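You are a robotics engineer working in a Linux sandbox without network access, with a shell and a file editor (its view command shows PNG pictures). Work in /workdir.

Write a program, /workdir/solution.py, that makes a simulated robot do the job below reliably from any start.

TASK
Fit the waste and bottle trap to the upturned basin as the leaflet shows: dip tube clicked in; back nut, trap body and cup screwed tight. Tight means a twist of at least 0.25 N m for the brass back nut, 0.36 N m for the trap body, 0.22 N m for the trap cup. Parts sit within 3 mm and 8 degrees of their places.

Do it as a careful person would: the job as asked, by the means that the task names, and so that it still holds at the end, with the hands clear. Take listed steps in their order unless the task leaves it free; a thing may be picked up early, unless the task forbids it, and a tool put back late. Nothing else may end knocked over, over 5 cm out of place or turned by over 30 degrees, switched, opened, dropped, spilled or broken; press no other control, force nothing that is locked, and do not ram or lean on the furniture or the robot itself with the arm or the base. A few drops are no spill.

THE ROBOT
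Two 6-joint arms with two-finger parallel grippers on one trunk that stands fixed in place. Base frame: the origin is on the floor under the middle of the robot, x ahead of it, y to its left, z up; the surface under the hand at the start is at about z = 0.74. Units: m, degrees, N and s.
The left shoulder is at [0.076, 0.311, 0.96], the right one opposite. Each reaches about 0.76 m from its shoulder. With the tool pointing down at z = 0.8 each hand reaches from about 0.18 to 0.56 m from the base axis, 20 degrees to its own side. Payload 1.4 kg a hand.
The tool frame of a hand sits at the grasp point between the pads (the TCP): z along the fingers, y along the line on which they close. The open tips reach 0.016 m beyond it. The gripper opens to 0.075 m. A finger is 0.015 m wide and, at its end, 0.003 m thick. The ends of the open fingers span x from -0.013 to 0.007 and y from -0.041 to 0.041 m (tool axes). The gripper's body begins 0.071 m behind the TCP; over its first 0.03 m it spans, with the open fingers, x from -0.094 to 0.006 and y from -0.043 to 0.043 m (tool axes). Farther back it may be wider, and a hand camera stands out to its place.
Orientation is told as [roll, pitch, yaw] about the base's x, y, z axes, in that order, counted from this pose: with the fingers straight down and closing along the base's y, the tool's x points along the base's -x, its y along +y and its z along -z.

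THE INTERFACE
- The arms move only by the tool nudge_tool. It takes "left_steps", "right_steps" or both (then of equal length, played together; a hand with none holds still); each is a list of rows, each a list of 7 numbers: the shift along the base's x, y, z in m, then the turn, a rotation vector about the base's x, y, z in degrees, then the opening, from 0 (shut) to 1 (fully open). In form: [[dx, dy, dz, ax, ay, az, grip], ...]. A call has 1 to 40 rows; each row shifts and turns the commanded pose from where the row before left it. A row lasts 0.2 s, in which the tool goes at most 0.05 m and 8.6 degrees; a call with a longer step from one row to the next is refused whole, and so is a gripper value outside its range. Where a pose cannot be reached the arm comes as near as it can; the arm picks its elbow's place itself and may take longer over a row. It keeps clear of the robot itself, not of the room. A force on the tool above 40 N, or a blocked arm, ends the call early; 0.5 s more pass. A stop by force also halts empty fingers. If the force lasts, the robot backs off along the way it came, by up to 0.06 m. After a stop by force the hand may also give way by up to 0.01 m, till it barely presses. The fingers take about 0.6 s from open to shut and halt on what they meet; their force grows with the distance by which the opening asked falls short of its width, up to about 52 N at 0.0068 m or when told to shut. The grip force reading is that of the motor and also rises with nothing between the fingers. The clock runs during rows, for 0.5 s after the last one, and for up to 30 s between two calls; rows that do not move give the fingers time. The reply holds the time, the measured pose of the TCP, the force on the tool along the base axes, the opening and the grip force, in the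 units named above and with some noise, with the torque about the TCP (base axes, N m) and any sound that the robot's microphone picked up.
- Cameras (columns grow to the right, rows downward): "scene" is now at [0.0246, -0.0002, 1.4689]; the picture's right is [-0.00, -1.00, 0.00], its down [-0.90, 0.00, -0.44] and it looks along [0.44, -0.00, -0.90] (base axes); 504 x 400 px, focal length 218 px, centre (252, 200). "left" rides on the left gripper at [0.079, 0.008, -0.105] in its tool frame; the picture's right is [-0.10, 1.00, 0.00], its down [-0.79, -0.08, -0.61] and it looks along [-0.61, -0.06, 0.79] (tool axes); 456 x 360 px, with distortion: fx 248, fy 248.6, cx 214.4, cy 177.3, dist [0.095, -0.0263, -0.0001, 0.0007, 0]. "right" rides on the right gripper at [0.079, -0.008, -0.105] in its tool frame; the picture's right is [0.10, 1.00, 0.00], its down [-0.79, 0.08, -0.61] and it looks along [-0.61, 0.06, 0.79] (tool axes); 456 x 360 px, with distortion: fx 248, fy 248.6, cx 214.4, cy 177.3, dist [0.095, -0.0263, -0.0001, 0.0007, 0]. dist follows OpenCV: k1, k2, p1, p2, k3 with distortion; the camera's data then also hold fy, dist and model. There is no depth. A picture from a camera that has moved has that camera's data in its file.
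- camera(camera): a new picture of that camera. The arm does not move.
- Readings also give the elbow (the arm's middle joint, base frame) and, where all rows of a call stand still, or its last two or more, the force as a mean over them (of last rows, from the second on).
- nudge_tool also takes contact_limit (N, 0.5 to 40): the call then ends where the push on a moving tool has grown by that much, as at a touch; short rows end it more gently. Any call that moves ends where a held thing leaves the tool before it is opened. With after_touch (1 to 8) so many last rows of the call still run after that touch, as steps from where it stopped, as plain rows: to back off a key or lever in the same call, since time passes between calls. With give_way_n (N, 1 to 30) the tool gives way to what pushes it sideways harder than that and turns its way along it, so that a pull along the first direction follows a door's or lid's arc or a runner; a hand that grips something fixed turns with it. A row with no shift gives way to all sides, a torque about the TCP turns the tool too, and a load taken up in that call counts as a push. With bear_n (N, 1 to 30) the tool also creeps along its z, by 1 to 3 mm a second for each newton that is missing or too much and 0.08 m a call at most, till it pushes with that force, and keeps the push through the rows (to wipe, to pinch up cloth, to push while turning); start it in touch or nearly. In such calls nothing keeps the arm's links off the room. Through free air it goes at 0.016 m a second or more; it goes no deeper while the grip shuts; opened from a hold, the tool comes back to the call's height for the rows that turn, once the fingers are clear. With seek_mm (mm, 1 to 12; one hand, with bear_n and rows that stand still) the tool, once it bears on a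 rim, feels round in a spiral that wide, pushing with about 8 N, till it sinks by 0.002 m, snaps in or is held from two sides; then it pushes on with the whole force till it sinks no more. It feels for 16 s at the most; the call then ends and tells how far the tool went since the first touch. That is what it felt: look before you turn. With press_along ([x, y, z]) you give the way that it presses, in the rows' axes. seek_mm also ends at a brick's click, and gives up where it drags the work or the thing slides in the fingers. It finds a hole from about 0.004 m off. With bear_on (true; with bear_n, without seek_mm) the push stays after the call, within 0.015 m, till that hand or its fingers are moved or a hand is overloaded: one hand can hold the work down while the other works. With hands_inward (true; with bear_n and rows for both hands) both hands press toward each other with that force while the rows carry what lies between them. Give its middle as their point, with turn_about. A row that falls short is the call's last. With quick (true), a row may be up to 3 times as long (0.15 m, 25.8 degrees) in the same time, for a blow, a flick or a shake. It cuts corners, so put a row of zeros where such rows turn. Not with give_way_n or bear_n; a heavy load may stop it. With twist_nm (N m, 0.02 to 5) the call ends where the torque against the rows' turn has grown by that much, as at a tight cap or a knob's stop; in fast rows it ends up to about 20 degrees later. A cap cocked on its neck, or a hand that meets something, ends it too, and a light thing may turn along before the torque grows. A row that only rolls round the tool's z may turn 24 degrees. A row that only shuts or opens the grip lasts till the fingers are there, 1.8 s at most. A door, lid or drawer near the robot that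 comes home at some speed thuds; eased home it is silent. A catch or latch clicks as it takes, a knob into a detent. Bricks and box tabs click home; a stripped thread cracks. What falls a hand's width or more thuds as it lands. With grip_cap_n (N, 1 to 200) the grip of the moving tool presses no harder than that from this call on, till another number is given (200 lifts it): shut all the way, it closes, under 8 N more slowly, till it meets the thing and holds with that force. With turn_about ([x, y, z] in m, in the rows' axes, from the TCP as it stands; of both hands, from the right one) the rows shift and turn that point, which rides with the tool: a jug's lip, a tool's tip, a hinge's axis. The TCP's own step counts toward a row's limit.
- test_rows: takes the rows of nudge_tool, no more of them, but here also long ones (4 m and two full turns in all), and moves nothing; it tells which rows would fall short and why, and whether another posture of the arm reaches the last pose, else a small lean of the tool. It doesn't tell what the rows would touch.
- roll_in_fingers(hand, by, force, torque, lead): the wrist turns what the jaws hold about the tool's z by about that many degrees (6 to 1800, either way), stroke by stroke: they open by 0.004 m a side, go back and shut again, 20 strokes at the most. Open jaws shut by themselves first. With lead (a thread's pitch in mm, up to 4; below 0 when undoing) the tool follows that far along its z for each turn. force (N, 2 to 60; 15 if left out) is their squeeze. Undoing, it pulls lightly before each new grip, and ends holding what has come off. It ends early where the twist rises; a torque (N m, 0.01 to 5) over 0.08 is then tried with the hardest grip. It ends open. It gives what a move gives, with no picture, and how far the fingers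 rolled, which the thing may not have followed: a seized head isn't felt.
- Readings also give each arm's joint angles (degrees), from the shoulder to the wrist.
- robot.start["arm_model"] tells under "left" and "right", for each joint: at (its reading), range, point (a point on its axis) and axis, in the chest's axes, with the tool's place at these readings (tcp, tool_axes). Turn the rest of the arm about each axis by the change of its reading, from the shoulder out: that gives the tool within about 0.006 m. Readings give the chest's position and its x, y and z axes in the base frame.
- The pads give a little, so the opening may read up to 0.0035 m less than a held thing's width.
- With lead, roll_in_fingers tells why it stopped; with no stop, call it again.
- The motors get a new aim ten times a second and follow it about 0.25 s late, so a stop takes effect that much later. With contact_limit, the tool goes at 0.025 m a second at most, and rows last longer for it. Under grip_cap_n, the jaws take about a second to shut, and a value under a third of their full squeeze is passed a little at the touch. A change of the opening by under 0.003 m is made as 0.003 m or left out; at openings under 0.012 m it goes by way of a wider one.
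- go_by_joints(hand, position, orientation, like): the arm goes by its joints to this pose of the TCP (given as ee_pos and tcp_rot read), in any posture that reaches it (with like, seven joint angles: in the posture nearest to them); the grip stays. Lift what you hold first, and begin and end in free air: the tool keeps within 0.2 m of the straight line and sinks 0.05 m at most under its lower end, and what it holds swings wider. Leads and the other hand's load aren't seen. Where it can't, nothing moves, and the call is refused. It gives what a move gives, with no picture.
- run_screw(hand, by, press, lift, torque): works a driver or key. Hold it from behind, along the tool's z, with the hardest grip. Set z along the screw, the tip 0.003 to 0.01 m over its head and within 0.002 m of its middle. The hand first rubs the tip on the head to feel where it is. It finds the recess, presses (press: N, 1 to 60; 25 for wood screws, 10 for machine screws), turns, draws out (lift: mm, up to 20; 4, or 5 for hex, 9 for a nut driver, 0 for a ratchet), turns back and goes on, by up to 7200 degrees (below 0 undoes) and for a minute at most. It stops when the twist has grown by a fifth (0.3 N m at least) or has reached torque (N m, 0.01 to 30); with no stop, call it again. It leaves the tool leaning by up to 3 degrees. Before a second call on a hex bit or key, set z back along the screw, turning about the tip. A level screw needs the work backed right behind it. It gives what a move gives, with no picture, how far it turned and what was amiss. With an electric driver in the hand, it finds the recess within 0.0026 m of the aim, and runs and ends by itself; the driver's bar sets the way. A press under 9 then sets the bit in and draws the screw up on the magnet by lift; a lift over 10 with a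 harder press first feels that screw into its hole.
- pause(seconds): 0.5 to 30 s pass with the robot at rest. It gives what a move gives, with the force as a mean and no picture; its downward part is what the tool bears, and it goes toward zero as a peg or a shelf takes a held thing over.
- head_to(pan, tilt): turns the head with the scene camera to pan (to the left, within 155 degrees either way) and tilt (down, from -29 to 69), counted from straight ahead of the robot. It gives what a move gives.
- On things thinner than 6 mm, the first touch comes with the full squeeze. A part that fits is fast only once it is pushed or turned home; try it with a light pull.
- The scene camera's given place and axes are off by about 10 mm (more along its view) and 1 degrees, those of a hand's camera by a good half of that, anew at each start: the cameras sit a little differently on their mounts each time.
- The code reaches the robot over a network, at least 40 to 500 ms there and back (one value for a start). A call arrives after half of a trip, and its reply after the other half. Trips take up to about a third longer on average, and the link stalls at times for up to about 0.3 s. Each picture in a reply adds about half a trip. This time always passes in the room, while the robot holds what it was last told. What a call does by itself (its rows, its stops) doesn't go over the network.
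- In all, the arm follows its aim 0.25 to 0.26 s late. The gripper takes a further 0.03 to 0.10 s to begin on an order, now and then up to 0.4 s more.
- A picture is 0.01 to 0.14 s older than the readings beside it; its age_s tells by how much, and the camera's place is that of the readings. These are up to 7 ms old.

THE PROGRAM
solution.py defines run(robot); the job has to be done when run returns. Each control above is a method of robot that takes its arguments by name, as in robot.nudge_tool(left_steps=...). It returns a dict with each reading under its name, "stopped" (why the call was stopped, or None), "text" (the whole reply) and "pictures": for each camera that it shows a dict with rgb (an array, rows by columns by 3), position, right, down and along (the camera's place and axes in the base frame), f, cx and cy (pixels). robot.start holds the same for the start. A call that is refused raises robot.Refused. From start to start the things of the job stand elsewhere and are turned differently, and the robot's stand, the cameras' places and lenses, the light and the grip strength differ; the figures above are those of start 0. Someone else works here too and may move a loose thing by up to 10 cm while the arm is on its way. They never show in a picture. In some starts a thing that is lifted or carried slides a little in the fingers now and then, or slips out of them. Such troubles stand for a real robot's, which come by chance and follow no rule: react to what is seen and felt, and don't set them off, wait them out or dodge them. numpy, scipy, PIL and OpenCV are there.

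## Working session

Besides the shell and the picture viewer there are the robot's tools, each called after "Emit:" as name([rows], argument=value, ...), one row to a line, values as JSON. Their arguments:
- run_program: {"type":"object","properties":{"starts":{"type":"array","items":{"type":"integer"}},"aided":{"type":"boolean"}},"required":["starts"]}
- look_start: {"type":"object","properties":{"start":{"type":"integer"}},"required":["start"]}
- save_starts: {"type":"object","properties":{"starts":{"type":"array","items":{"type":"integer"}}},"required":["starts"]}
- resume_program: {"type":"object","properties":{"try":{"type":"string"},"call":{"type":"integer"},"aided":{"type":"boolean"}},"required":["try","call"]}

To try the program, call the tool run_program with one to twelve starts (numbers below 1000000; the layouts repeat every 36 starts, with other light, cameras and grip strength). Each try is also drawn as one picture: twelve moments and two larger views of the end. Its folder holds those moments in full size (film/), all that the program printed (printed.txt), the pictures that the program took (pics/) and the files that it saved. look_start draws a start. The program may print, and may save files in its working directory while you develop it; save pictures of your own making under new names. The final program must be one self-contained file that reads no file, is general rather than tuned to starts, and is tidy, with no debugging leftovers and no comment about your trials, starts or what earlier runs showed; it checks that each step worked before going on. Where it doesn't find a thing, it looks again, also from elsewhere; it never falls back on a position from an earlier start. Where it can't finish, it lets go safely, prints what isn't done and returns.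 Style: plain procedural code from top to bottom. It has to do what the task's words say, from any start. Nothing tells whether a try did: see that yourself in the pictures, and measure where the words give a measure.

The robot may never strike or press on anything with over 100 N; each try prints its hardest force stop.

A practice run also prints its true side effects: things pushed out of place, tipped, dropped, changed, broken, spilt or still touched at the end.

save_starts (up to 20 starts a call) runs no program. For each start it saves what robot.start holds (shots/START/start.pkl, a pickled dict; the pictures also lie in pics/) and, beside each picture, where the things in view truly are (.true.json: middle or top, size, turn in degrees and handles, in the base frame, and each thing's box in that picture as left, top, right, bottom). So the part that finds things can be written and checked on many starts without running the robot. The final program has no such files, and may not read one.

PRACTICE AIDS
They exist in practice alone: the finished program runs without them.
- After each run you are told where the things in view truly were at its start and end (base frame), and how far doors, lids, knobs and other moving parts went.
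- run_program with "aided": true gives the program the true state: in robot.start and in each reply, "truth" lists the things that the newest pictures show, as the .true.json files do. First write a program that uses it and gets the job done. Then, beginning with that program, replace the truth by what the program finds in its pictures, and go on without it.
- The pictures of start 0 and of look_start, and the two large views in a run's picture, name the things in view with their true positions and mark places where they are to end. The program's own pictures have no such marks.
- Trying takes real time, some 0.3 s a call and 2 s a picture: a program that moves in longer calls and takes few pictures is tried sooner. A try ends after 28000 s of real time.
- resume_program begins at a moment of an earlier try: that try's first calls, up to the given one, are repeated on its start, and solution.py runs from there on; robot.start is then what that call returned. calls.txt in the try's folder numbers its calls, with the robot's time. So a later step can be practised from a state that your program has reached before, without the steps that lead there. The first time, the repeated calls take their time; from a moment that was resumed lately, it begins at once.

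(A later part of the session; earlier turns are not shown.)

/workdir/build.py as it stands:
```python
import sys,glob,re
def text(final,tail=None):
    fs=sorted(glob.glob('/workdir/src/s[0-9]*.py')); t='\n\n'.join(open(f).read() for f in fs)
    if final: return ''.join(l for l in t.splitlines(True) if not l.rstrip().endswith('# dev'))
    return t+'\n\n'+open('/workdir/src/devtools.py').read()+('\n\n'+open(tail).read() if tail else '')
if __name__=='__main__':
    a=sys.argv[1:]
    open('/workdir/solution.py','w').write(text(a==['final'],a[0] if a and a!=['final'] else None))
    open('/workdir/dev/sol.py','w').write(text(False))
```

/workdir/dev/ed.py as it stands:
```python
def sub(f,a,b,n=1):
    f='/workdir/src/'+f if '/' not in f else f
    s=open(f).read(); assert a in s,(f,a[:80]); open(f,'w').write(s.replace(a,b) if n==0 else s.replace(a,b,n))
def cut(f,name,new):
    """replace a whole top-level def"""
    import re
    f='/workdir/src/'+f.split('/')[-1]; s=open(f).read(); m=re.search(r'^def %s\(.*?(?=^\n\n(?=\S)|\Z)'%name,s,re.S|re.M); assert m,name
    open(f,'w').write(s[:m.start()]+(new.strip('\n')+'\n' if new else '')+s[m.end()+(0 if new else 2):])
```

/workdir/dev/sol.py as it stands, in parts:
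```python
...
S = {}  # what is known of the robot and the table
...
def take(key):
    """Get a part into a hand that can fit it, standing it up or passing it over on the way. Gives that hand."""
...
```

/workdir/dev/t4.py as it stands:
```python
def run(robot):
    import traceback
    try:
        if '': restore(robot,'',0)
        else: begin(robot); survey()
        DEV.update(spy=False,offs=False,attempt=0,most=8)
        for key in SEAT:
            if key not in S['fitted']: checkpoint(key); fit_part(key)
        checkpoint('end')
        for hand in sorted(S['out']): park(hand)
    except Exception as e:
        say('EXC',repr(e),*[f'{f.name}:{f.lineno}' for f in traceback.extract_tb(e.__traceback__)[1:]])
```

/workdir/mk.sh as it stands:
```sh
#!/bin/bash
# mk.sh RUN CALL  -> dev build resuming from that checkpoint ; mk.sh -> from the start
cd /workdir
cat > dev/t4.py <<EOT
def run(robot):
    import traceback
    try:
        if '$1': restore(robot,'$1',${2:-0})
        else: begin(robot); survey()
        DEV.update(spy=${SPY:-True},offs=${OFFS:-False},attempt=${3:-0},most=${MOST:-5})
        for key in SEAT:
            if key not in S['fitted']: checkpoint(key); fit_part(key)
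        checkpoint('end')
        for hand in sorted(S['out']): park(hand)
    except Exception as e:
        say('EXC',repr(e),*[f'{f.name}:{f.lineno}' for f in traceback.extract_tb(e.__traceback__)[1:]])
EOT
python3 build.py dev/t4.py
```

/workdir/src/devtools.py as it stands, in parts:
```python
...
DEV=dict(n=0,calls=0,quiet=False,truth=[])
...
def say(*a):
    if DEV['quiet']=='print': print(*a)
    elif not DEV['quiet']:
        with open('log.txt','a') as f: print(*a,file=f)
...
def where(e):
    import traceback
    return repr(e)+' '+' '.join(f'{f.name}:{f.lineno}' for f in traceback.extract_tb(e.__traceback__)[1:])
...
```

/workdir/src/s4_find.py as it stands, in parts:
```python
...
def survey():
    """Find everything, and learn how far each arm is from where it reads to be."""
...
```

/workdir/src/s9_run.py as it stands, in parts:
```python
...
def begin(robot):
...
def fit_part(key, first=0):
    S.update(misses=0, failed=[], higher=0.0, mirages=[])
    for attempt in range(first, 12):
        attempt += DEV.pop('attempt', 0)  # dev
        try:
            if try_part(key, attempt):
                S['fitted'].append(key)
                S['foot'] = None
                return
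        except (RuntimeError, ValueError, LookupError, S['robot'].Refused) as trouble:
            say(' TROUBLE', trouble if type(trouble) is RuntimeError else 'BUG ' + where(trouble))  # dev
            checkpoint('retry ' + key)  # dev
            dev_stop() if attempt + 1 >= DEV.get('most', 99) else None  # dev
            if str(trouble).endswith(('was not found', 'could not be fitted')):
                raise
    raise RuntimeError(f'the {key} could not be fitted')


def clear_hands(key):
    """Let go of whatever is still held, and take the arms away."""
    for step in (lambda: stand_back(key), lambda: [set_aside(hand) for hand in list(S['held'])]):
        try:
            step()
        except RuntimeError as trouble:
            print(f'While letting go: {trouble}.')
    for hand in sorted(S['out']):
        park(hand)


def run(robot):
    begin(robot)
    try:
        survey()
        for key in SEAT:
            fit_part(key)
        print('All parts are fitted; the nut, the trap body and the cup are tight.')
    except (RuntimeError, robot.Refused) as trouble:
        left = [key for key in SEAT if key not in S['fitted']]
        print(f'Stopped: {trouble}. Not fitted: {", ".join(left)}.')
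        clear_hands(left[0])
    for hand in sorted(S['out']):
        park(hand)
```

```bash
cd /workdir; sed -n 150,410p src/s4_find.py
```

```text
def nearer_hands(p):
    return sorted(SIDE, key=lambda hand: apart(p, SHOULDER[hand]))


def lying_at(name, middle, yaw, side=1):
    """The pose of a long part on its side. side: 1 with the trap body's outlet to the left of its axis, else -1."""
    z = yawed(yaw)[:, 0]
    x = np.cross(UP, z) * side
    A = turn(z * side * np.radians(DROOP[name])) @ np.c_[x, np.cross(z, x), z]
    return at_height(middle, TABLE + AXIS_HEIGHT[name]) - z * HEIGHT[name] / 2, A


def laid_flat(name, c, A):
    """The resting pose on the table that is nearest to this one."""
    if is_lying(name, A):
        return lying_at(name, middle_of(name, c, A), yaw_of(A[:, 2]), -1 if A[2, 1] < 0 else 1)
    flat = at_height(c, TABLE), yawed(yaw_of(A[:, 0]))
    return overturned(name, *flat) if is_overturned(name, A) else flat


def ways_to_rest(name, place):
    """Poses in which a part may be laid out on the table or the board."""
    if name in ('body', 'tube'):
        return [lying_at(name, place, yaw) for yaw in range(0, 180 if name == 'tube' else 360, 15)]
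    return [(at_height(place, level_at(place)), yawed(yaw)) for yaw in range(0, SYMMETRY[name] or 1, 20)]


def overturned(name, c, A):
    """A part's pose when it is upside down in the same place."""
    return c + A[:, 2] * HEIGHT[name], A * [1, -1, -1]


def ways_to_fall(name, place):
    """Groups of poses in which a part may have come to rest at this place and height: any side up, or leaning."""
    yaws, tipped = range(0, 360, 15), lambda degrees: turn([0, np.radians(degrees), 0])
    groups = [[yawed(yaw) for yaw in range(0, SYMMETRY[name] or 1, 20)]]
    if name in THREAD_START:
        groups.append([A @ tipped(180) for A in groups[0]])
    if name in DROOP:
        groups.append([lying_at(name, place, yaw, side)[1] for yaw in yaws for side in (1, -1)[:1 + (name == 'body')]])
    if name == 'body':
        groups.append([yawed(yaw) @ tipped(lean) for yaw in yaws for lean in (35, 157)])
    elif name not in DROOP:
        spins = dict(nut=(0, 30), collar=(0, 90, 180, 270)).get(name, (0,))
        groups.append([yawed(yaw) @ tipped(lean) @ yawed(spin) for lean, step in ((18, 60), (36, 36), (54, 30), (75, 24))
                       for yaw in range(0, 360, step) for spin in spins])
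    middles = [[(place - A[:, 2] * HEIGHT[name] / 2, A) for A in group] for group in groups]
    return [[(c + UP * (place[2] - part_points(name, c, A)[:, 2].min()), A) for c, A in group] for group in middles]


def ways_to_hang(key):
    """Poses in which a part may have stuck on the waste."""
    name = kind(key)
    leans = [np.eye(3)] + [turn(np.radians(lean) * v) for lean in (12, 26, 42) for v in yawed(np.arange(0, 360, 60))[..., 0]]
    return [(on_axis(z), B @ yawed(yaw)) for z in (SEAT[key] + 0.003, TOP[key] - 0.012)
            for B in leans[:7 if SYMMETRY[name] else None] for yaw in range(0, SYMMETRY[name] or 1, 30)]


def is_leaning(name, A):
    return 10 < lean_of(A[:, 2]) < (70 if name in DROOP else 91)


def is_perched(name, c, A):
    """Whether a part lies otherwise than flat on the table or the board."""
    return is_leaning(name, A) or apart(c, S['things']['basin'][0]) < 0.115


def is_borne(name, c, A):
    """Whether a part in this pose rests on something, neither sunk into it nor afloat. A leaning ring needs a prop."""
    X, lean = part_points(name, c, A)[:, :3], lean_of(A[:, 2])
    gaps = np.min([distance(SHAPE[kind(key)], *S['things'][key], X) for key in S['things']], 0)
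    propped = (gaps[X[:, 2] > X[:, 2].mean()].min() < 0.016 or lean < 30 and level_at(X).max() > TABLE
               or name in LOOSE and (lean > 65 or name in DROOP))
    return -0.012 < min(gaps.min(), gap_to_ground(X).min()) < 0.016 and (propped or not is_leaning(name, A))


def middle_of(name, c, A):
    return c + A[..., 2] * HEIGHT[name] / 2


def is_lying(name, A):
    return name in DROOP and lean_of(A[:, 2]) > 50


def is_overturned(name, A):
    return name in THREAD_START and A[2, 2] < -0.3


def colour_fits(view, name, fit):
    """Whether the pixels that a fit covers have the part's colour."""
    core = (shadow(view, fit['shape'], fit['c'], fit['A']) > 0) & (view['free'] > 0)
    if core.sum() < 30:
        return False
    around = (cv2.dilate(core.astype(np.uint8), np.ones((15, 15))) > core) & (view['free'] > 0)
    tan, light = [np.median(v[core]) - np.median(v[around]) for v in (view['warm'] - view['cool'], view['light'])]
    fit['dbg2'] = tan, light  # dev
    return dict(nut=tan > 0.3, rubber=light < -0.1, white=light > -0.05, blue=tan < -0.2, red=True).get(name, tan < 0.3)


def believable(view, name, fit):
    return fit['match'] > 0.3 and fit['agreement'] > 0.55 and fit['seen'] > 25 and colour_fits(view, name, fit)


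def level_at(place):
    """The height at which a thing rests there: on the table, or on the rails of the board."""
    c, A = S['board']
    return np.where((abs((place - c) @ A)[..., :2] < BOARD).all(-1), RAIL_TOP, TABLE)


def note_place(view, key, fit):
    """Take a fit as the place of a resting part, and learn about the arm from it."""
    name, c, A = kind(key), fit['c'], fit['A']
    label, trust = f'{key} {S["visit"]}', fit['match'] + 0.3
    if is_perched(name, c, A):
        S['things'][key] = c, A
    elif is_lying(name, A):
        middle = learn(view, label, middle_of(name, c, A), TABLE + AXIS_HEIGHT[name], trust)
        A = placed(view)['R'] @ view['R'].T @ A
        S['things'][key] = laid_flat(name, middle - A[:, 2] * HEIGHT[name] / 2, A)
    else:
        up = np.sign(A[2, 2])
        c = learn(view, label, c, level_at(c) + HEIGHT[name] * (up < 0), trust, A[:, 2])
        S['things'][key] = c, yawed(yaw_of(placed(view)['R'] @ view['R'].T @ A[:, 0])) * [1, up, up]
    say('  seen', view['n'], key, '%.2f %.2f' % (fit['match'], fit['agreement']), 'raw z %.1f lean %.1f' % (fit['c'][2] * 1e3, lean_of(fit['A'][:, 2])), mm(c), true_off(key))  # dev


def move_board(shift, Y=np.eye(3), but=None):
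    middle, axes = S['board']
    for key, (c, A) in S['things'].items():
        if key in ON_BOARD and key != but and level_at(c) == RAIL_TOP:
            S['things'][key] = middle + shift + Y @ (c - middle), Y @ A
    S['board'] = middle + shift, Y @ axes


def sight(view, key, span):
    """Find a resting part again, near its last place and about as it was turned."""
    name, (c, A) = kind(key), S['things'][key]
    view = read_table(view) if name in LOOSE else view
    middle, turns = middle_of(name, c, A), (0, -15, 15) if SYMMETRY[name] or is_lying(name, A) else (0,)
    poses = [helix(c, A, middle, degrees, 0) for degrees in turns]
    fit = locate(view, name, poses, span, (0.015, 4, span / 2), stack())
    doubts = [poses] * (span < 0.03 and fit['match'] < 0.55)
    if name in THREAD_START and S['trail'][key] and not is_lying(name, A) and min(fit['match'], fit['agreement'] - 0.35) < 0.55:
        doubts.append([overturned(name, c1, A1 @ yawed(spin)) for c1, A1 in poses for spin in (0, 30)[:1 + (name == 'nut')]])
    for others in doubts:
        wide = locate(view, name, others, 0.03, (0.015, 4, 0.015), stack())
        fit = wide if wide['match'] + wide['agreement'] > fit['match'] + fit['agreement'] + 0.08 else fit
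    if not believable(view, name, fit):
        say('  NOT seen', view['n'], key, '%.2f %.2f' % (fit['match'], fit['agreement']), fit.get('dbg2'), true_off(key))  # dev
        return False
    note_place(view, key, fit)
    shift = at_height(S['things'][key][0] - c, 0)
    if key in ON_BOARD and level_at(c) == RAIL_TOP and np.linalg.norm(shift) < 0.03:
        move_board(shift, but=key)
    return True


def recognise(view, choices, span, others=()):
    """Which of these parts, each with a group of possible poses, is in the picture. Notes where it is."""
    found, table = [], read_table(view)
    for key, poses in choices:
        name = kind(key)
        seen = table if name in LOOSE else view
        fit = locate(seen, name, poses, span, (0.02, 6, 0.014), others)
        if is_perched(name, fit['c'], fit['A']):
            spins = [(fit['c'], fit['A'] @ yawed(spin)) for spin in range(0, SYMMETRY[name] or 1, 15)]
            fit = locate(seen, name, spins, 0.008, (0.01, 6, 0.006), others)
        c, A, match = fit['c'], fit['A'], fit['match']
        middle, leaning = middle_of(name, c, A), is_leaning(name, A)
        known = any(np.linalg.norm((middle - middle_of(kind(k), *S['things'][k])) * [1, 1, 3]) < 0.03
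                    for k in S['things'] if kind(k) in HEIGHT and (k not in S['fitted'] or kind(k) == name))
        known |= (leaning or match < 0.6) and sum(apart(c, place) < 0.015 for place in S['mirages']) > 1
        sure = not is_perched(name, c, A) or match > 0.42 and is_borne(name, c, A)
        sure &= on_grid(S['edge'], middle + [0.01, 0, 0]) > 0 and (match > 0.55 or on_grid(S['clutter'][1][0], middle) > 0.02)
        say('    group %.2f %.2f' % (match, fit['agreement']), mm(c), 'lean %.0f' % angle_between(A[:, 2], UP), sure, known) if DEV['quiet'] == 'print' else None  # dev
        if believable(seen, name, fit) and sure and not known:
            found.append((match + fit['agreement'] - 0.12 * leaning, key, fit))
    say('  nothing', view['n'], 'at', mm(poses[0][0]), '%.2f %.2f' % (fit['match'], fit['agreement']), known) if not found else None  # dev
    if found:
        note_place(view, *max(found, key=lambda f: f[0])[1:])
    return bool(found)


def view_of(place, reach):
    for hand in nearer_hands(place):
        view = look_at(hand, place, reach)
        if view:
            return view


def on_axis(z):
    """The point of the waste's axis at this height, allowing for how high the waste was last seen to be."""
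    return S['things']['waste'][0] + UP * np.asarray(z - WASTE_TOP)[..., None]


def stack(but=None):
    """The shapes of the waste and of what is fitted on it."""
    return [(SHAPE[kind(key)], *S['things'][key]) for key in ['waste', *S['fitted']] if key != but]


def set_axis(c):
    """The waste is here, and with it the basin and all that is fitted."""
    shift = c - S['things']['waste'][0]
    for key in ['basin', 'waste', *S['fitted']]:
        S['things'][key] = S['things'][key][0] + shift, S['things'][key][1]


def note_axis(view, point, level, trust, normal=None):
    """Take a sighting of a point on the waste's axis. Without trust it only moves the axis, and teaches nothing."""
    expected = at_height(S['things']['waste'][0], level)
    if np.linalg.norm(np.cross(unit(point - view['eye']), expected - view['eye'])) > 0.012 and S['surveyed']:
        S['touched'] += 1
    if trust:
        point = learn(view, f'waste {S["touched"]}', point, level, trust, normal)
    set_axis(point + UP * (WASTE_TOP - level))


def sight_waste(view, span):
    """Find the waste's axis by its bore. Within a short span its distance is taken as known, and its outline will do."""
    close, (c, A) = span < CLOSE, S['things']['waste']
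    fit = find_bore(view, c, span, 0.00005 if close else 0.02)
    found = fit['match'] > 0.45 and abs(fit['c'][2] - WASTE_TOP) < 0.035
    if close and not found:
        fit = dict(locate(view, 'waste', [(c, A)], span, ([0.005, 0.005, 0.0015], 0.7, 0.0007), stack('waste')), whole=0)
        found = fit['match'] > 0.3
    if found:
        note_axis(view, fit['c'], WASTE_TOP, 0 if close else max(0.3, fit['whole'] ** 2))
    say('  waste', view['n'], view['hand'], '%.2f %.2f' % (fit['match'], fit['whole']), mm(S['things']['waste'][0] - c), 'z %.1f raw %.1f' % (S['things']['waste'][0][2] * 1e3, fit['c'][2] * 1e3), 'b %.2f' % S['errors'][view['hand']][12])  # dev
    return found


def survey():
    """Find everything, and learn how far each arm is from where it reads to be."""
    for tilt in (55, 48, 62):
        overview(tilt)
        if find_basin_and_board():
            break
    else:
        raise RuntimeError('the basin and the washer board were not found')
    map_clutter()
    places, from_head, seen = likely_places(), S['things']['waste'][0], []
    for hand in SIDE:
        for reach, side, slant in ((0.22, 0, 25), (0.15, 60, 45), (0.15, -60, 45), (0.14, 0, 50)):
            view = look_at(hand, S['things']['waste'][0], reach, side, slant)
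            if view and sight_waste(view, 0.03 if hand in seen else 0.06 if seen else 0.4 * reach):
                seen.append(hand)
    if len(seen) < 2:
        raise RuntimeError('the waste was not found')
    S['surveyed'] = True
    shift = S['head shift'] = at_height(S['things']['waste'][0] - from_head, 0)
    S['head']['eye'] = S['head']['eye'] + shift
    move_board(shift)
    for place in places[:len(LOOSE) + 1]:
        missing = [key for key in LOOSE if key not in S['things']]
        view = missing and view_of(place + shift, 0.22)
        if view:
            recognise(view, [(key, ways_to_rest(key, place + shift)) for key in missing], 0.04)
    for key in LOOSE:
        if key not in S['things']:
            find_again(key)
    map_clutter()
```

```bash
cd /workdir; cat src/s6_handle.py
```

```text
# ---------------------------------------------------------------- taking and putting down

def held_shape(hand):
    name = kind(S['held'][hand][0])
    oval = name in SQUEEZED and width(hand) < ACROSS[name] - 0.005
    flat = (width(hand) + (-0.0006 if name == 'red' else 0.0005)) / ACROSS[name] if oval else 1
    return [dict(s, oval=np.array([1, flat, 1])) for s in SHAPE[name]]


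def held_pose(hand):
    (p, R), (_, c, A) = pose(hand), S['held'][hand]
    return p + R @ c, R @ A


def is_threaded(hand):
    """Whether a ring is held that is already round the stack."""
    key, c = S['held'][hand][0], held_pose(hand)[0]
    return key in STEP and width(hand) > 0.054 and apart(c, on_axis(0)) < 0.015 and c[2] < on_axis(TOP[key] - 0.004)[2]


def fit_held(view, hand, deep):
    """Fit the held part in the tool's axes: near where it was, then as it may have slid or tipped between the pads."""
    (key, c, A), p, R = S['held'][hand], view['p'], view['R']
    own, pad = dict(view, eye=(view['eye'] - p) @ R, axes=view['axes'] @ R), np.array([0, 0, 0.01])
    others = [(shape, (c1 - p) @ R, R.T @ A1) for shape, c1, A1 in stack() if apart(c1, p) < 0.05]
    searches = [[((0, -3.5, 3.5), 0.006, deep)], [((-8, 8, -16, 16), 0.006, 0.0015)],
                [((0, -12, 12, -25, 25, -40, 40), 0.018, 0.012), ((0, -3.5, 3.5), 0.005, 0.004)],
                [((-55, 55, -70, 70, -85, 85), 0.018, 0.012), ((0, -3.5, 3.5), 0.005, 0.004)]]
    name, fit = kind(key), dict(match=0, c=c, A=A)
    for steps in searches[:3 + (name in DROOP)]:
        new = dict(c=c, A=A)
        for tips, span, deep in steps:
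            poses = [(pad + Y @ (new['c'] - pad), Y @ new['A']) for Y in turn(np.radians(tips)[:, None] * [0, 1, 0])]
            new = locate(own, name, poses, span, ([0.004, 0.0008, 0.004], [1.5, 5, 3], deep), others, held_shape(hand))
        change = angle_between(new['A'][:, 2], A[:, 2]) / 200 + 8 * np.linalg.norm(new['c'] - c)
        between = abs(new['c'][1] - c[1]) < (0.008 if name in DROOP else 0.004)
        if between and new['match'] > max(fit['match'] + 0.02 + 0.04 * len(steps[1:]), min(0.5, 0.28 + change)):
            fit = new
        if fit['match'] > 0.5:
            break
    return dict(fit, seen=fit['match'] > 0.3 and colour_fits(own, name, fit))


def check_held(hand, view=None, deep=0.0007):
    """See how the part sits in the fingers. Gives by how many degrees it has tipped in them."""
    key, c, A = S['held'][hand]
    view = view or look(hand)
    fit = fit_held(view, hand, deep)
    tipped = angle_between(fit['A'][:, 2], A[:, 2])
    say('  held', view['n'], '%.2f' % fit['match'], mm(fit['c'] - c), 'tip %.1f w %.1f' % (tipped, width(hand) * 1e3), '' if fit['seen'] else 'unseen')  # dev
    if width(hand) < S['across'] - 0.006 and not (fit['seen'] and kind(key) in SQUEEZED):
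        S['trail'][key].append(held_pose(hand)[0])
        del S['held'][hand]
        raise RuntimeError(f'the {key} slipped out of the fingers')
    if fit['seen']:
        S['held'][hand] = key, fit['c'], fit['A']
        S['trail'][key][-1:] = [held_pose(hand)[0]]
    return tipped * fit['seen']


def squeeze_for(name):
    """The opening that holds a soft ring: narrower each time it has been left behind."""
    return SQUEEZED[name] - (0.0007 if name == 'blue' else 0.0012) * np.clip(len(S['failed']) - 1, 0, 3)


def close_on(hand, key, across, least=0.0):
    """Shut the fingers on a part, and note how it is held."""
    name, (p, R) = kind(key), pose(hand)
    opening = max(squeeze_for(name), least) if name in SQUEEZED else 0
    if name == 'blue':  # only a slow grip stops exactly, and the fingers must still pass the tube
        set_grip(hand, opening + 0.009)
        set_grip(hand, opening, 4, 7)
    reached = squeeze(hand, opening, FORCE[name]) if opening else set_grip(hand, 0, FORCE[name], 6)
    if min(abs(reached - across), abs(reached - (opening or across))) > 0.0045:
        say('  bad width', width(hand))  # dev
        set_grip(hand, opening_for(across))
        return False
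    c, A = S['things'].pop(key)
    S['trail'][key] = [c, c]
    if name in SQUEEZED:
        A = A @ yawed(yaw_of(A.T @ R[:, 1]) - 90)
    S['held'][hand], S['across'] = (key, (c - p) @ R, R.T @ A), across
    return True


def let_go(hand, rise):
    key = S['held'][hand][0]
    S['things'][key] = held_pose(hand)
    del S['held'][hand]
    set_grip(hand, opening_for(S['across']))
    S['touched'] += 1
    if rise:
        lift(hand, rise)


def reach_down(key, grasp):
    """How far the open fingers reach below the top of a part that they are about to grasp."""
    fingers = in_room(finger_points(opening_for(grasp['across'])), *tool_at(grasp['hold'], *S['things'][key]))
    return part_points(kind(key), *S['things'][key])[:, 2].max() - fingers[:, 2].min()


def doubt(key):
    """Forget a part's pose. What has twice been taken for it in vain is not believed again."""
    place = S['things'].pop(key)[0]
    S['mirages'].append(place)
    S['trail'][key].append(place)


def reach_over(key):
    """Plan a move and bring the hand over the part, till the part is seen where the plan took it to be."""
    shunned = dict.fromkeys(SIDE, 0)
    for _ in range(6):
        if key not in S['things']:
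            find_again(key)
        grasp, place = plan_move(key, shunned)
        if not grasp:
            doubt(key)
            raise RuntimeError(f'the {key} is out of reach')
        hand, (c, A) = grasp['hand'], grasp['part']
        shunned = {other: 10 * (other != hand) for other in SIDE}  # each hand sees the part a little elsewhere
        S['things'][key], S['visit'] = (c, A), S['visit'] + 1
        S['grip'][hand] = opening_for(grasp['across']) / OPEN
        p, R = tool_at(grasp['hold'], c, A)
        planned = posture_cost(hand, p, R)
        hover = p + at_height(unit(at_height(R[:, 0], 0)) * np.array([0.025, 0.012, 0])[:, None], max(0.045, reach_down(key, grasp) + 0.03))
        free = np.minimum(ease(hand, hover, np.tile(R, (3, 1, 1))) / 3, gap_to_plate(hover + R @ S['mount'][hand][0]) / 0.06)
        move_to(hand, hover[free.clip(None, 1).argmax()], R)
        if not sight(look(hand), key, 0.03):
            doubt(key)
        elif (apart(S['things'][key][0], c) < 0.012 and np.linalg.norm(turn_of(S['things'][key][1] @ A.T)) < 0.2
              and posture_cost(hand, *tool_at(grasp['hold'], *S['things'][key])) < planned + 6):
            return grasp, place
    raise RuntimeError(f'the {key} does not stay where it is seen')


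def pick(key, grasp, stay):
    """Grasp a part and lift it; with stay, a ring that hangs on the stack is kept there."""
    hand, name, straight = grasp['hand'], kind(key), reach_down(key, grasp)
    p, R = tool_at(grasp['hold'], *S['things'][key])
    bias = stroke(hand, p + UP * max(0.015, straight + 0.005), R, p, np.clip(straight - 0.015, 0, 0.012))
    if not sight(look(hand), key, 0.01):
        lift(hand, 0.04)
        raise RuntimeError(f'the {key} is no longer under the hand')
    p, R = tool_at(grasp['hold'], *S['things'][key])
    fingers = in_room(finger_points(grasp['across']), p, R)
    touch = min(gap_to_ground(fingers).min(), distance(SHAPE['basin'], *S['things']['basin'], fingers).min()) < 0.0015
    S['failed'].append(R)
    for higher in (0, 0.0025):
        if come_to(hand, p + UP * (0.003 * touch + higher), R, p, straight, 0.6 * bias, 0.0014) > 0.004:
            lift(hand, 0.05)
            raise RuntimeError(f'the hand does not get down to the {key}')
        if touch:
            spiral(hand, 0, 0.0045 + 0.0015 * min(3, len(S['failed']) - 1 + (p[2] > RAIL_TOP + 0.03)))
        if close_on(hand, key, grasp['across'], 0 if touch else PAST_RAILS):
            break
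    else:
        lift(hand, 0.05)
        raise RuntimeError(f'the fingers missed the {key}')
    _, c, A = S['held'][hand]
    S['held'][hand] = key, c + [0, grasp['hold'][0][1] - c[1], 0], A
    if stay and is_threaded(hand):
        return
    if key in THREAD_START and apart(p + R @ c, on_axis(0)) < 0.006 and is_fast(hand):
        leave_on_thread(hand, np.clip((p + R @ c - on_axis(0))[2], SEAT[key], THREAD_START[key]))
        raise RuntimeError(f'the {key} is on its thread already')
    for rise in (0.009, 0.014, 0.019) if name == 'red' and not touch else ():
        go(hand, p + UP * rise, R, step=0.005, rest=0)
        if squeeze(hand, squeeze_for(name), FORCE[name]) < squeeze_for(name) + 0.0016:
            break
        say('  rails', width(hand))  # dev
        set_grip(hand, PAST_RAILS, FORCE[name])  # the fingers were still beside the rails
    if 0.025 < apart(p + R @ c, on_axis(0)) < 0.06 and lean_of((R @ A)[:, 2]) > 20:  # it may hang on the collar's spigot
        p = p + 0.02 * unit(at_height(p + R @ c - on_axis(0), 0.02))
        go(hand, p, R, step=0.005, rest=0)
    over_stack = (TOP[key] + 0.02 - (p + R @ c)[2]) * (apart(p, on_axis(0)) < 0.05)
    go(hand, p + UP * max(0.05, over_stack), R, step=0.007)
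    tipped = check_held(hand, deep=0.0015)
    if name in SQUEEZED and (tipped > 9 or S['held'][hand][1][0] > 0.008):
        set_aside(hand)
        raise RuntimeError(f'the {key} was held too loosely')
    S['failed'].pop()


def put_down(hand, c, A):
    key = S['held'][hand][0]
    p, R = tool_at(S['held'][hand][1:], c, A)
    move_to(hand, p + UP * 0.045, R)
    check_held(hand)
    p, R = tool_at(S['held'][hand][1:], c, A)
    come_to(hand, p + UP * 0.004, R, c, 0, 0.6 * stroke(hand, p + UP * 0.016, R, c), 0.0025)
    spiral(hand, 0, 0.0055)
    let_go(hand, 0.05)
    S['things'][key] = laid_flat(kind(key), *S['things'][key])


def set_aside(hand):
    """Put what a hand holds down on a free spot."""
    key, c, A = S['held'][hand]
    if kind(key) in ('tube', 'cup'):
        A = A @ yawed(yaw_of(-A[2]) - 90)
    S['held'][hand], S['things'][key] = (key, c, A), (held_pose(hand)[0], np.eye(3))
    _, grasp, *place = plan_shift(key, [dict(hand=hand, cost=0, across=S['across'], hold=(c, A))])
    del S['things'][key]
    if not grasp:
        raise RuntimeError(f'there is no room to put the {key} down')
    put_down(hand, *place)


def sits_firmly(hand):
    """Whether a part is still deep and straight enough in the fingers to be fitted."""
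    key, c, A = S['held'][hand]
    height, tips = HEIGHT[kind(key)], ((finger_points(width(hand))[:, :3] - c) @ A[:, 2]).min()
    return height - tips > min(0.005, height / 2) and fitting_cost(hand, key, (c, A)) < 100


def take(key):
    """Get a part into a hand that can fit it, standing it up or passing it over on the way. Gives that hand."""
    for _ in range(5):
        grasp, place = reach_over(key)
        pick(key, grasp, not place)
        if not place:
            return grasp['hand']
        put_down(grasp['hand'], *place)
    raise RuntimeError(f'no good grasp of the {key} was found')


def without_known(view):
    covered = np.max([shadow(view, SHAPE[kind(key)], *S['things'][key]) for key in S['things'] if key != 'basin'], 0)
    return dict(view, free=view['free'] * (1 - cv2.dilate(covered, np.ones((5, 5)))))


def look_for(key, place):
    place = at_height(place, level_at(place))
    view, fallen = view_of(place, 0.28), any(apart(place, lost) < 0.25 for lost in S['trail'][key])
    groups = ways_to_fall(kind(key), place) if fallen else [ways_to_rest(kind(key), place)]
    return view and recognise(without_known(view), [(key, poses) for poses in groups], 0.1)


def look_on_basin(key):
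    """Look whether a part hangs on the stack, leans on it or lies beside it."""
    beside = [(key, poses) for poses in ways_to_fall(kind(key), on_axis(SEAT['first rubber']))]
    for hand in nearer_hands(on_axis(0)):
        for reach, side, slant in ((0.17, 50, 45), (0.17, -45, 45), (0.22, 0, 10)):
            view = look_at(hand, on_axis(TOP[key] - 0.025), reach, side, slant)
            if view and (recognise(view, [(key, ways_to_hang(key))], 0.025, stack())
                         or recognise(without_known(view), beside, 0.09)):
                return True
    return False


def find_again(key):
    """Look for a part where it was last seen or lost, then where the head sees something, then everywhere."""
    say(' find again', key, *[mm(p) for p in S['trail'][key][::-1][:4]])  # dev
    S['visit'] += 1
    trail, axis = [], on_axis(TABLE)
    for place in reversed(S['trail'][key]):
        if all(apart(place, other) > 0.06 for other in trail):
            trail.append(place)
    on_basin = [apart(place, axis) < 0.12 for place in trail[:4]]
    for place, there in zip(trail, on_basin):
        if look_on_basin(key) if there else look_for(key, follow_board(place) if level_at(place) == RAIL_TOP else place):
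            return
    overview()
    beside = list(axis + 0.17 * yawed(np.arange(0, 360, 60))[..., 0]) * any(on_basin)
    everywhere = sorted(GRID[25:150:35, 60:-60:40].reshape(-1, 3), key=lambda p: apart(p, (trail + [axis])[0]))
    if not any(look_for(key, place) for place in likely_places()[:4] + beside + everywhere) and not look_on_basin(key):
        raise RuntimeError(f'the {key} was not found')
```

```bash
cd /workdir; cat > /tmp/e.py <<'EOF'
import sys; sys.path.insert(0,'dev')
from ed import *
sub('s4_find.py',"doubts = [poses] * (span < 0.03 and fit['match'] < 0.55)","doubts = [poses] if span < 0.03 and fit['match'] < 0.55 else []")
sub('s9_run.py',"except (RuntimeError, ValueError, LookupError, S['robot'].Refused) as trouble:","except Exception as trouble:")
sub('s9_run.py',"except (RuntimeError, robot.Refused) as trouble:","except Exception as trouble:")
sub('s9_run.py',"        except RuntimeError as trouble:\n            print(f'While","        except Exception as trouble:\n            print(f'While")
EOF
python3 /tmp/e.py; grep -n "\] \* (" src/*.py | cut -c1-200; SPY=False MOST=8 ./mk.sh; cat > dev/t6.py <<'EOF'
def run(robot):
    import traceback
    try:
        begin(robot); survey(); DEV.update(most=2); take('first rubber'); say('smoke ok')
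    except Exception as e: say('EXC',where(e))
EOF
python3 build.py dev/t6.py
```

```text
src/s1_arm.py:274:    qs += share[:, None] * (way * np.maximum(abs(span), abs(LEAST_MOVE) * max(size, 0.5)) - span)
src/s2_vision.py:83:            cos = (face[i, 0] * r + face[i, 1] * (z - eye[2])) / (face[i, 0] * np.hypot(*eye[:2]) + 1e-9)
src/s2_vision.py:373:    c, A = shifts[(flow[..., 0] * (nx * nx - ny * ny) + flow[..., 1] * 2 * nx * ny).mean(1).argmax()], np.eye(3)
src/s2_vision.py:441:        back = d[-1] * (miss[-1] @ d[-1]) / (1 + (0.0018 * along[-1]) ** 2)
src/s3_room.py:148:    eye = target - reaches[:, None] * (R @ gaze)
src/s4_find.py:271:        c = learn(view, label, c, level_at(c) + HEIGHT[name] * (up < 0), trust, A[:, 2])
src/s6_handle.py:229:    return dict(view, free=view['free'] * (1 - cv2.dilate(covered, np.ones((5, 5)))))
src/s7_fit.py:42:    return dict(view, free=view['free'] * (1 - cv2.dilate(covered, np.ones((5, 5)))))
src/s7_fit.py:428:        if key != 'cup' and sight_stack(dict(view, free=view['free'] * (1 - covered)), 0.015):
src/s9_run.py:28:        top = np.where(apart(X, on_axis(0)) < 0.06, TOP[key] + HEIGHT[kind(key)] * (hand not in S['held']), TABLE + 0.03)
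```

Emit:
run_program(starts=[44], aided=true)

```text
start 44: the program ran to its end; ended at 97 s after 31 calls; force stops 0; side effects: none; picture: runs/086_start44/film.png
truly, at the start (base frame, m): upturned steel basin middle [0.416, -0.033, 0.806], turned 93.0 degrees; thick rubber washer middle [0.362, 0.402, 0.757], turned -122.0 degrees; grey overflow collar middle [0.611, -0.182, 0.75], turned -84.0 degrees; thick rubber washer middle [0.266, 0.249, 0.757], turned -122.0 degrees; white plastic washer middle [0.314, 0.326, 0.755], turned -122.0 degrees; small red washer middle [0.366, 0.234, 0.755], turned -122.0 degrees; blue sealing ring middle [0.419, 0.319, 0.756], turned -122.0 degrees; brass back nut middle [0.222, -0.205, 0.745], turned 19.0 degrees; trap body middle [0.247, -0.35, 0.766], turned -142.0 degrees; grey dip tube middle [0.307, -0.509, 0.756], turned 141.0 degrees; trap cup middle [0.503, -0.404, 0.764], turned 37.0 degrees; washer board middle [0.353, 0.301, 0.747], turned -122.0 degrees
truly, at the end (base frame, m): upturned steel basin middle [0.416, -0.033, 0.806], turned 93.0 degrees; thick rubber washer middle [0.362, 0.402, 0.757], turned -122.0 degrees; grey overflow collar middle [0.611, -0.182, 0.75], turned -84.0 degrees; thick rubber washer middle [0.266, 0.249, 0.757], turned -122.0 degrees; white plastic washer middle [0.314, 0.326, 0.755], turned -122.0 degrees; small red washer middle [0.366, 0.234, 0.755], turned -122.0 degrees; blue sealing ring middle [0.419, 0.319, 0.756], turned -122.0 degrees; brass back nut middle [0.222, -0.205, 0.745], turned 19.0 degrees; trap body middle [0.247, -0.35, 0.766], turned -142.0 degrees; grey dip tube middle [0.307, -0.509, 0.756], turned 141.0 degrees;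 trap cup middle [0.503, -0.404, 0.764], turned 37.0 degrees; washer board middle [0.353, 0.301, 0.747], turned -122.0 degrees
```

```bash
cd /workdir; tail -3 runs/086_start44/log.txt | cut -c1-200; SPY=False MOST=8 ./mk.sh
```

```text
  seen 13 collar 0.67 0.92 raw z 741.5 lean 0.3 [609.2 -173.0 740.2] {off -0 -2 0 y-84/-82}
  seen 14 nut 0.64 0.95 raw z 754.6 lean 4.4 [213.8 -205.5 742.2] {off -8 -1 3 y19/20}
EXC KeyError('failed') take:1813 reach_over:1709 plan_move:1579 grasps:1471
```

```bash
cd /workdir; sed -i "s/take('first rubber')/fit_part('first rubber')/" dev/t6.py; python3 build.py dev/t6.py
```

```text
(no output)
```

Emit:
run_program(starts=[44], aided=true)

```text
start 44: the program ran to its end; ended at 175 s after 59 calls; force stops 0; side effects: none; picture: runs/087_start44/film.png
truly, at the start (base frame, m): upturned steel basin middle [0.416, -0.033, 0.806], turned 93.0 degrees; thick rubber washer middle [0.362, 0.402, 0.757], turned -122.0 degrees; grey overflow collar middle [0.611, -0.182, 0.75], turned -84.0 degrees; thick rubber washer middle [0.266, 0.249, 0.757], turned -122.0 degrees; white plastic washer middle [0.314, 0.326, 0.755], turned -122.0 degrees; small red washer middle [0.366, 0.234, 0.755], turned -122.0 degrees; blue sealing ring middle [0.419, 0.319, 0.756], turned -122.0 degrees; brass back nut middle [0.222, -0.205, 0.745], turned 19.0 degrees; trap body middle [0.247, -0.35, 0.766], turned -142.0 degrees; grey dip tube middle [0.307, -0.509, 0.756], turned 141.0 degrees; trap cup middle [0.503, -0.404, 0.764], turned 37.0 degrees; washer board middle [0.353, 0.301, 0.747], turned -122.0 degrees
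truly, at the end (base frame, m): upturned steel basin middle [0.416, -0.033, 0.806], turned 93.0 degrees; grey overflow collar middle [0.611, -0.182, 0.75], turned -84.0 degrees; thick rubber washer middle [0.417, -0.033, 0.813], turned 114.0 degrees; small red washer middle [0.366, 0.234, 0.755], turned -122.0 degrees; brass back nut middle [0.222, -0.205, 0.745], turned 19.0 degrees; trap body middle [0.247, -0.35, 0.766], turned -142.0 degrees; grey dip tube middle [0.307, -0.509, 0.756], turned 141.0 degrees; trap cup middle [0.503, -0.404, 0.764], turned 37.0 degrees; blue taped plastic pipe middle [0.368, -0.615, 0.792], turned -90.0 degrees; red taped copper pipe middle [0.368, -0.665, 0.792], turned -90.0 degrees; washer board middle [0.353, 0.301, 0.747], turned -122.0 degrees; long copper pipe middle [0.432, -0.615, 0.804], turned -90.0 degrees; long plastic pipe middle [0.432, -0.665, 0.804], turned -90.0 degrees; grey blanking plug middle [0.368, -0.715, 0.769], turned -90.0 degrees; pipe stand middle [0.4, -0.69, 0.753], turned -90.0 degrees; red taped plastic pipe middle [0.432, -0.715, 0.786], turned -90.0 degrees
```

```bash
cd /workdir; tail -3 runs/087_start44/log.txt | cut -c1-200; SPY=False MOST=8 ./mk.sh
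```

```text
  waste 22 left 0.81 0.81 [-0.3 -1.7 -1.6] z 871.8 raw 871.1 b -0.14
 seated first rubber 22 True 0.71 [-2.2 0.1 0.8] lean 0.8 {1 0 813 t0 y114} 
smoke ok
```

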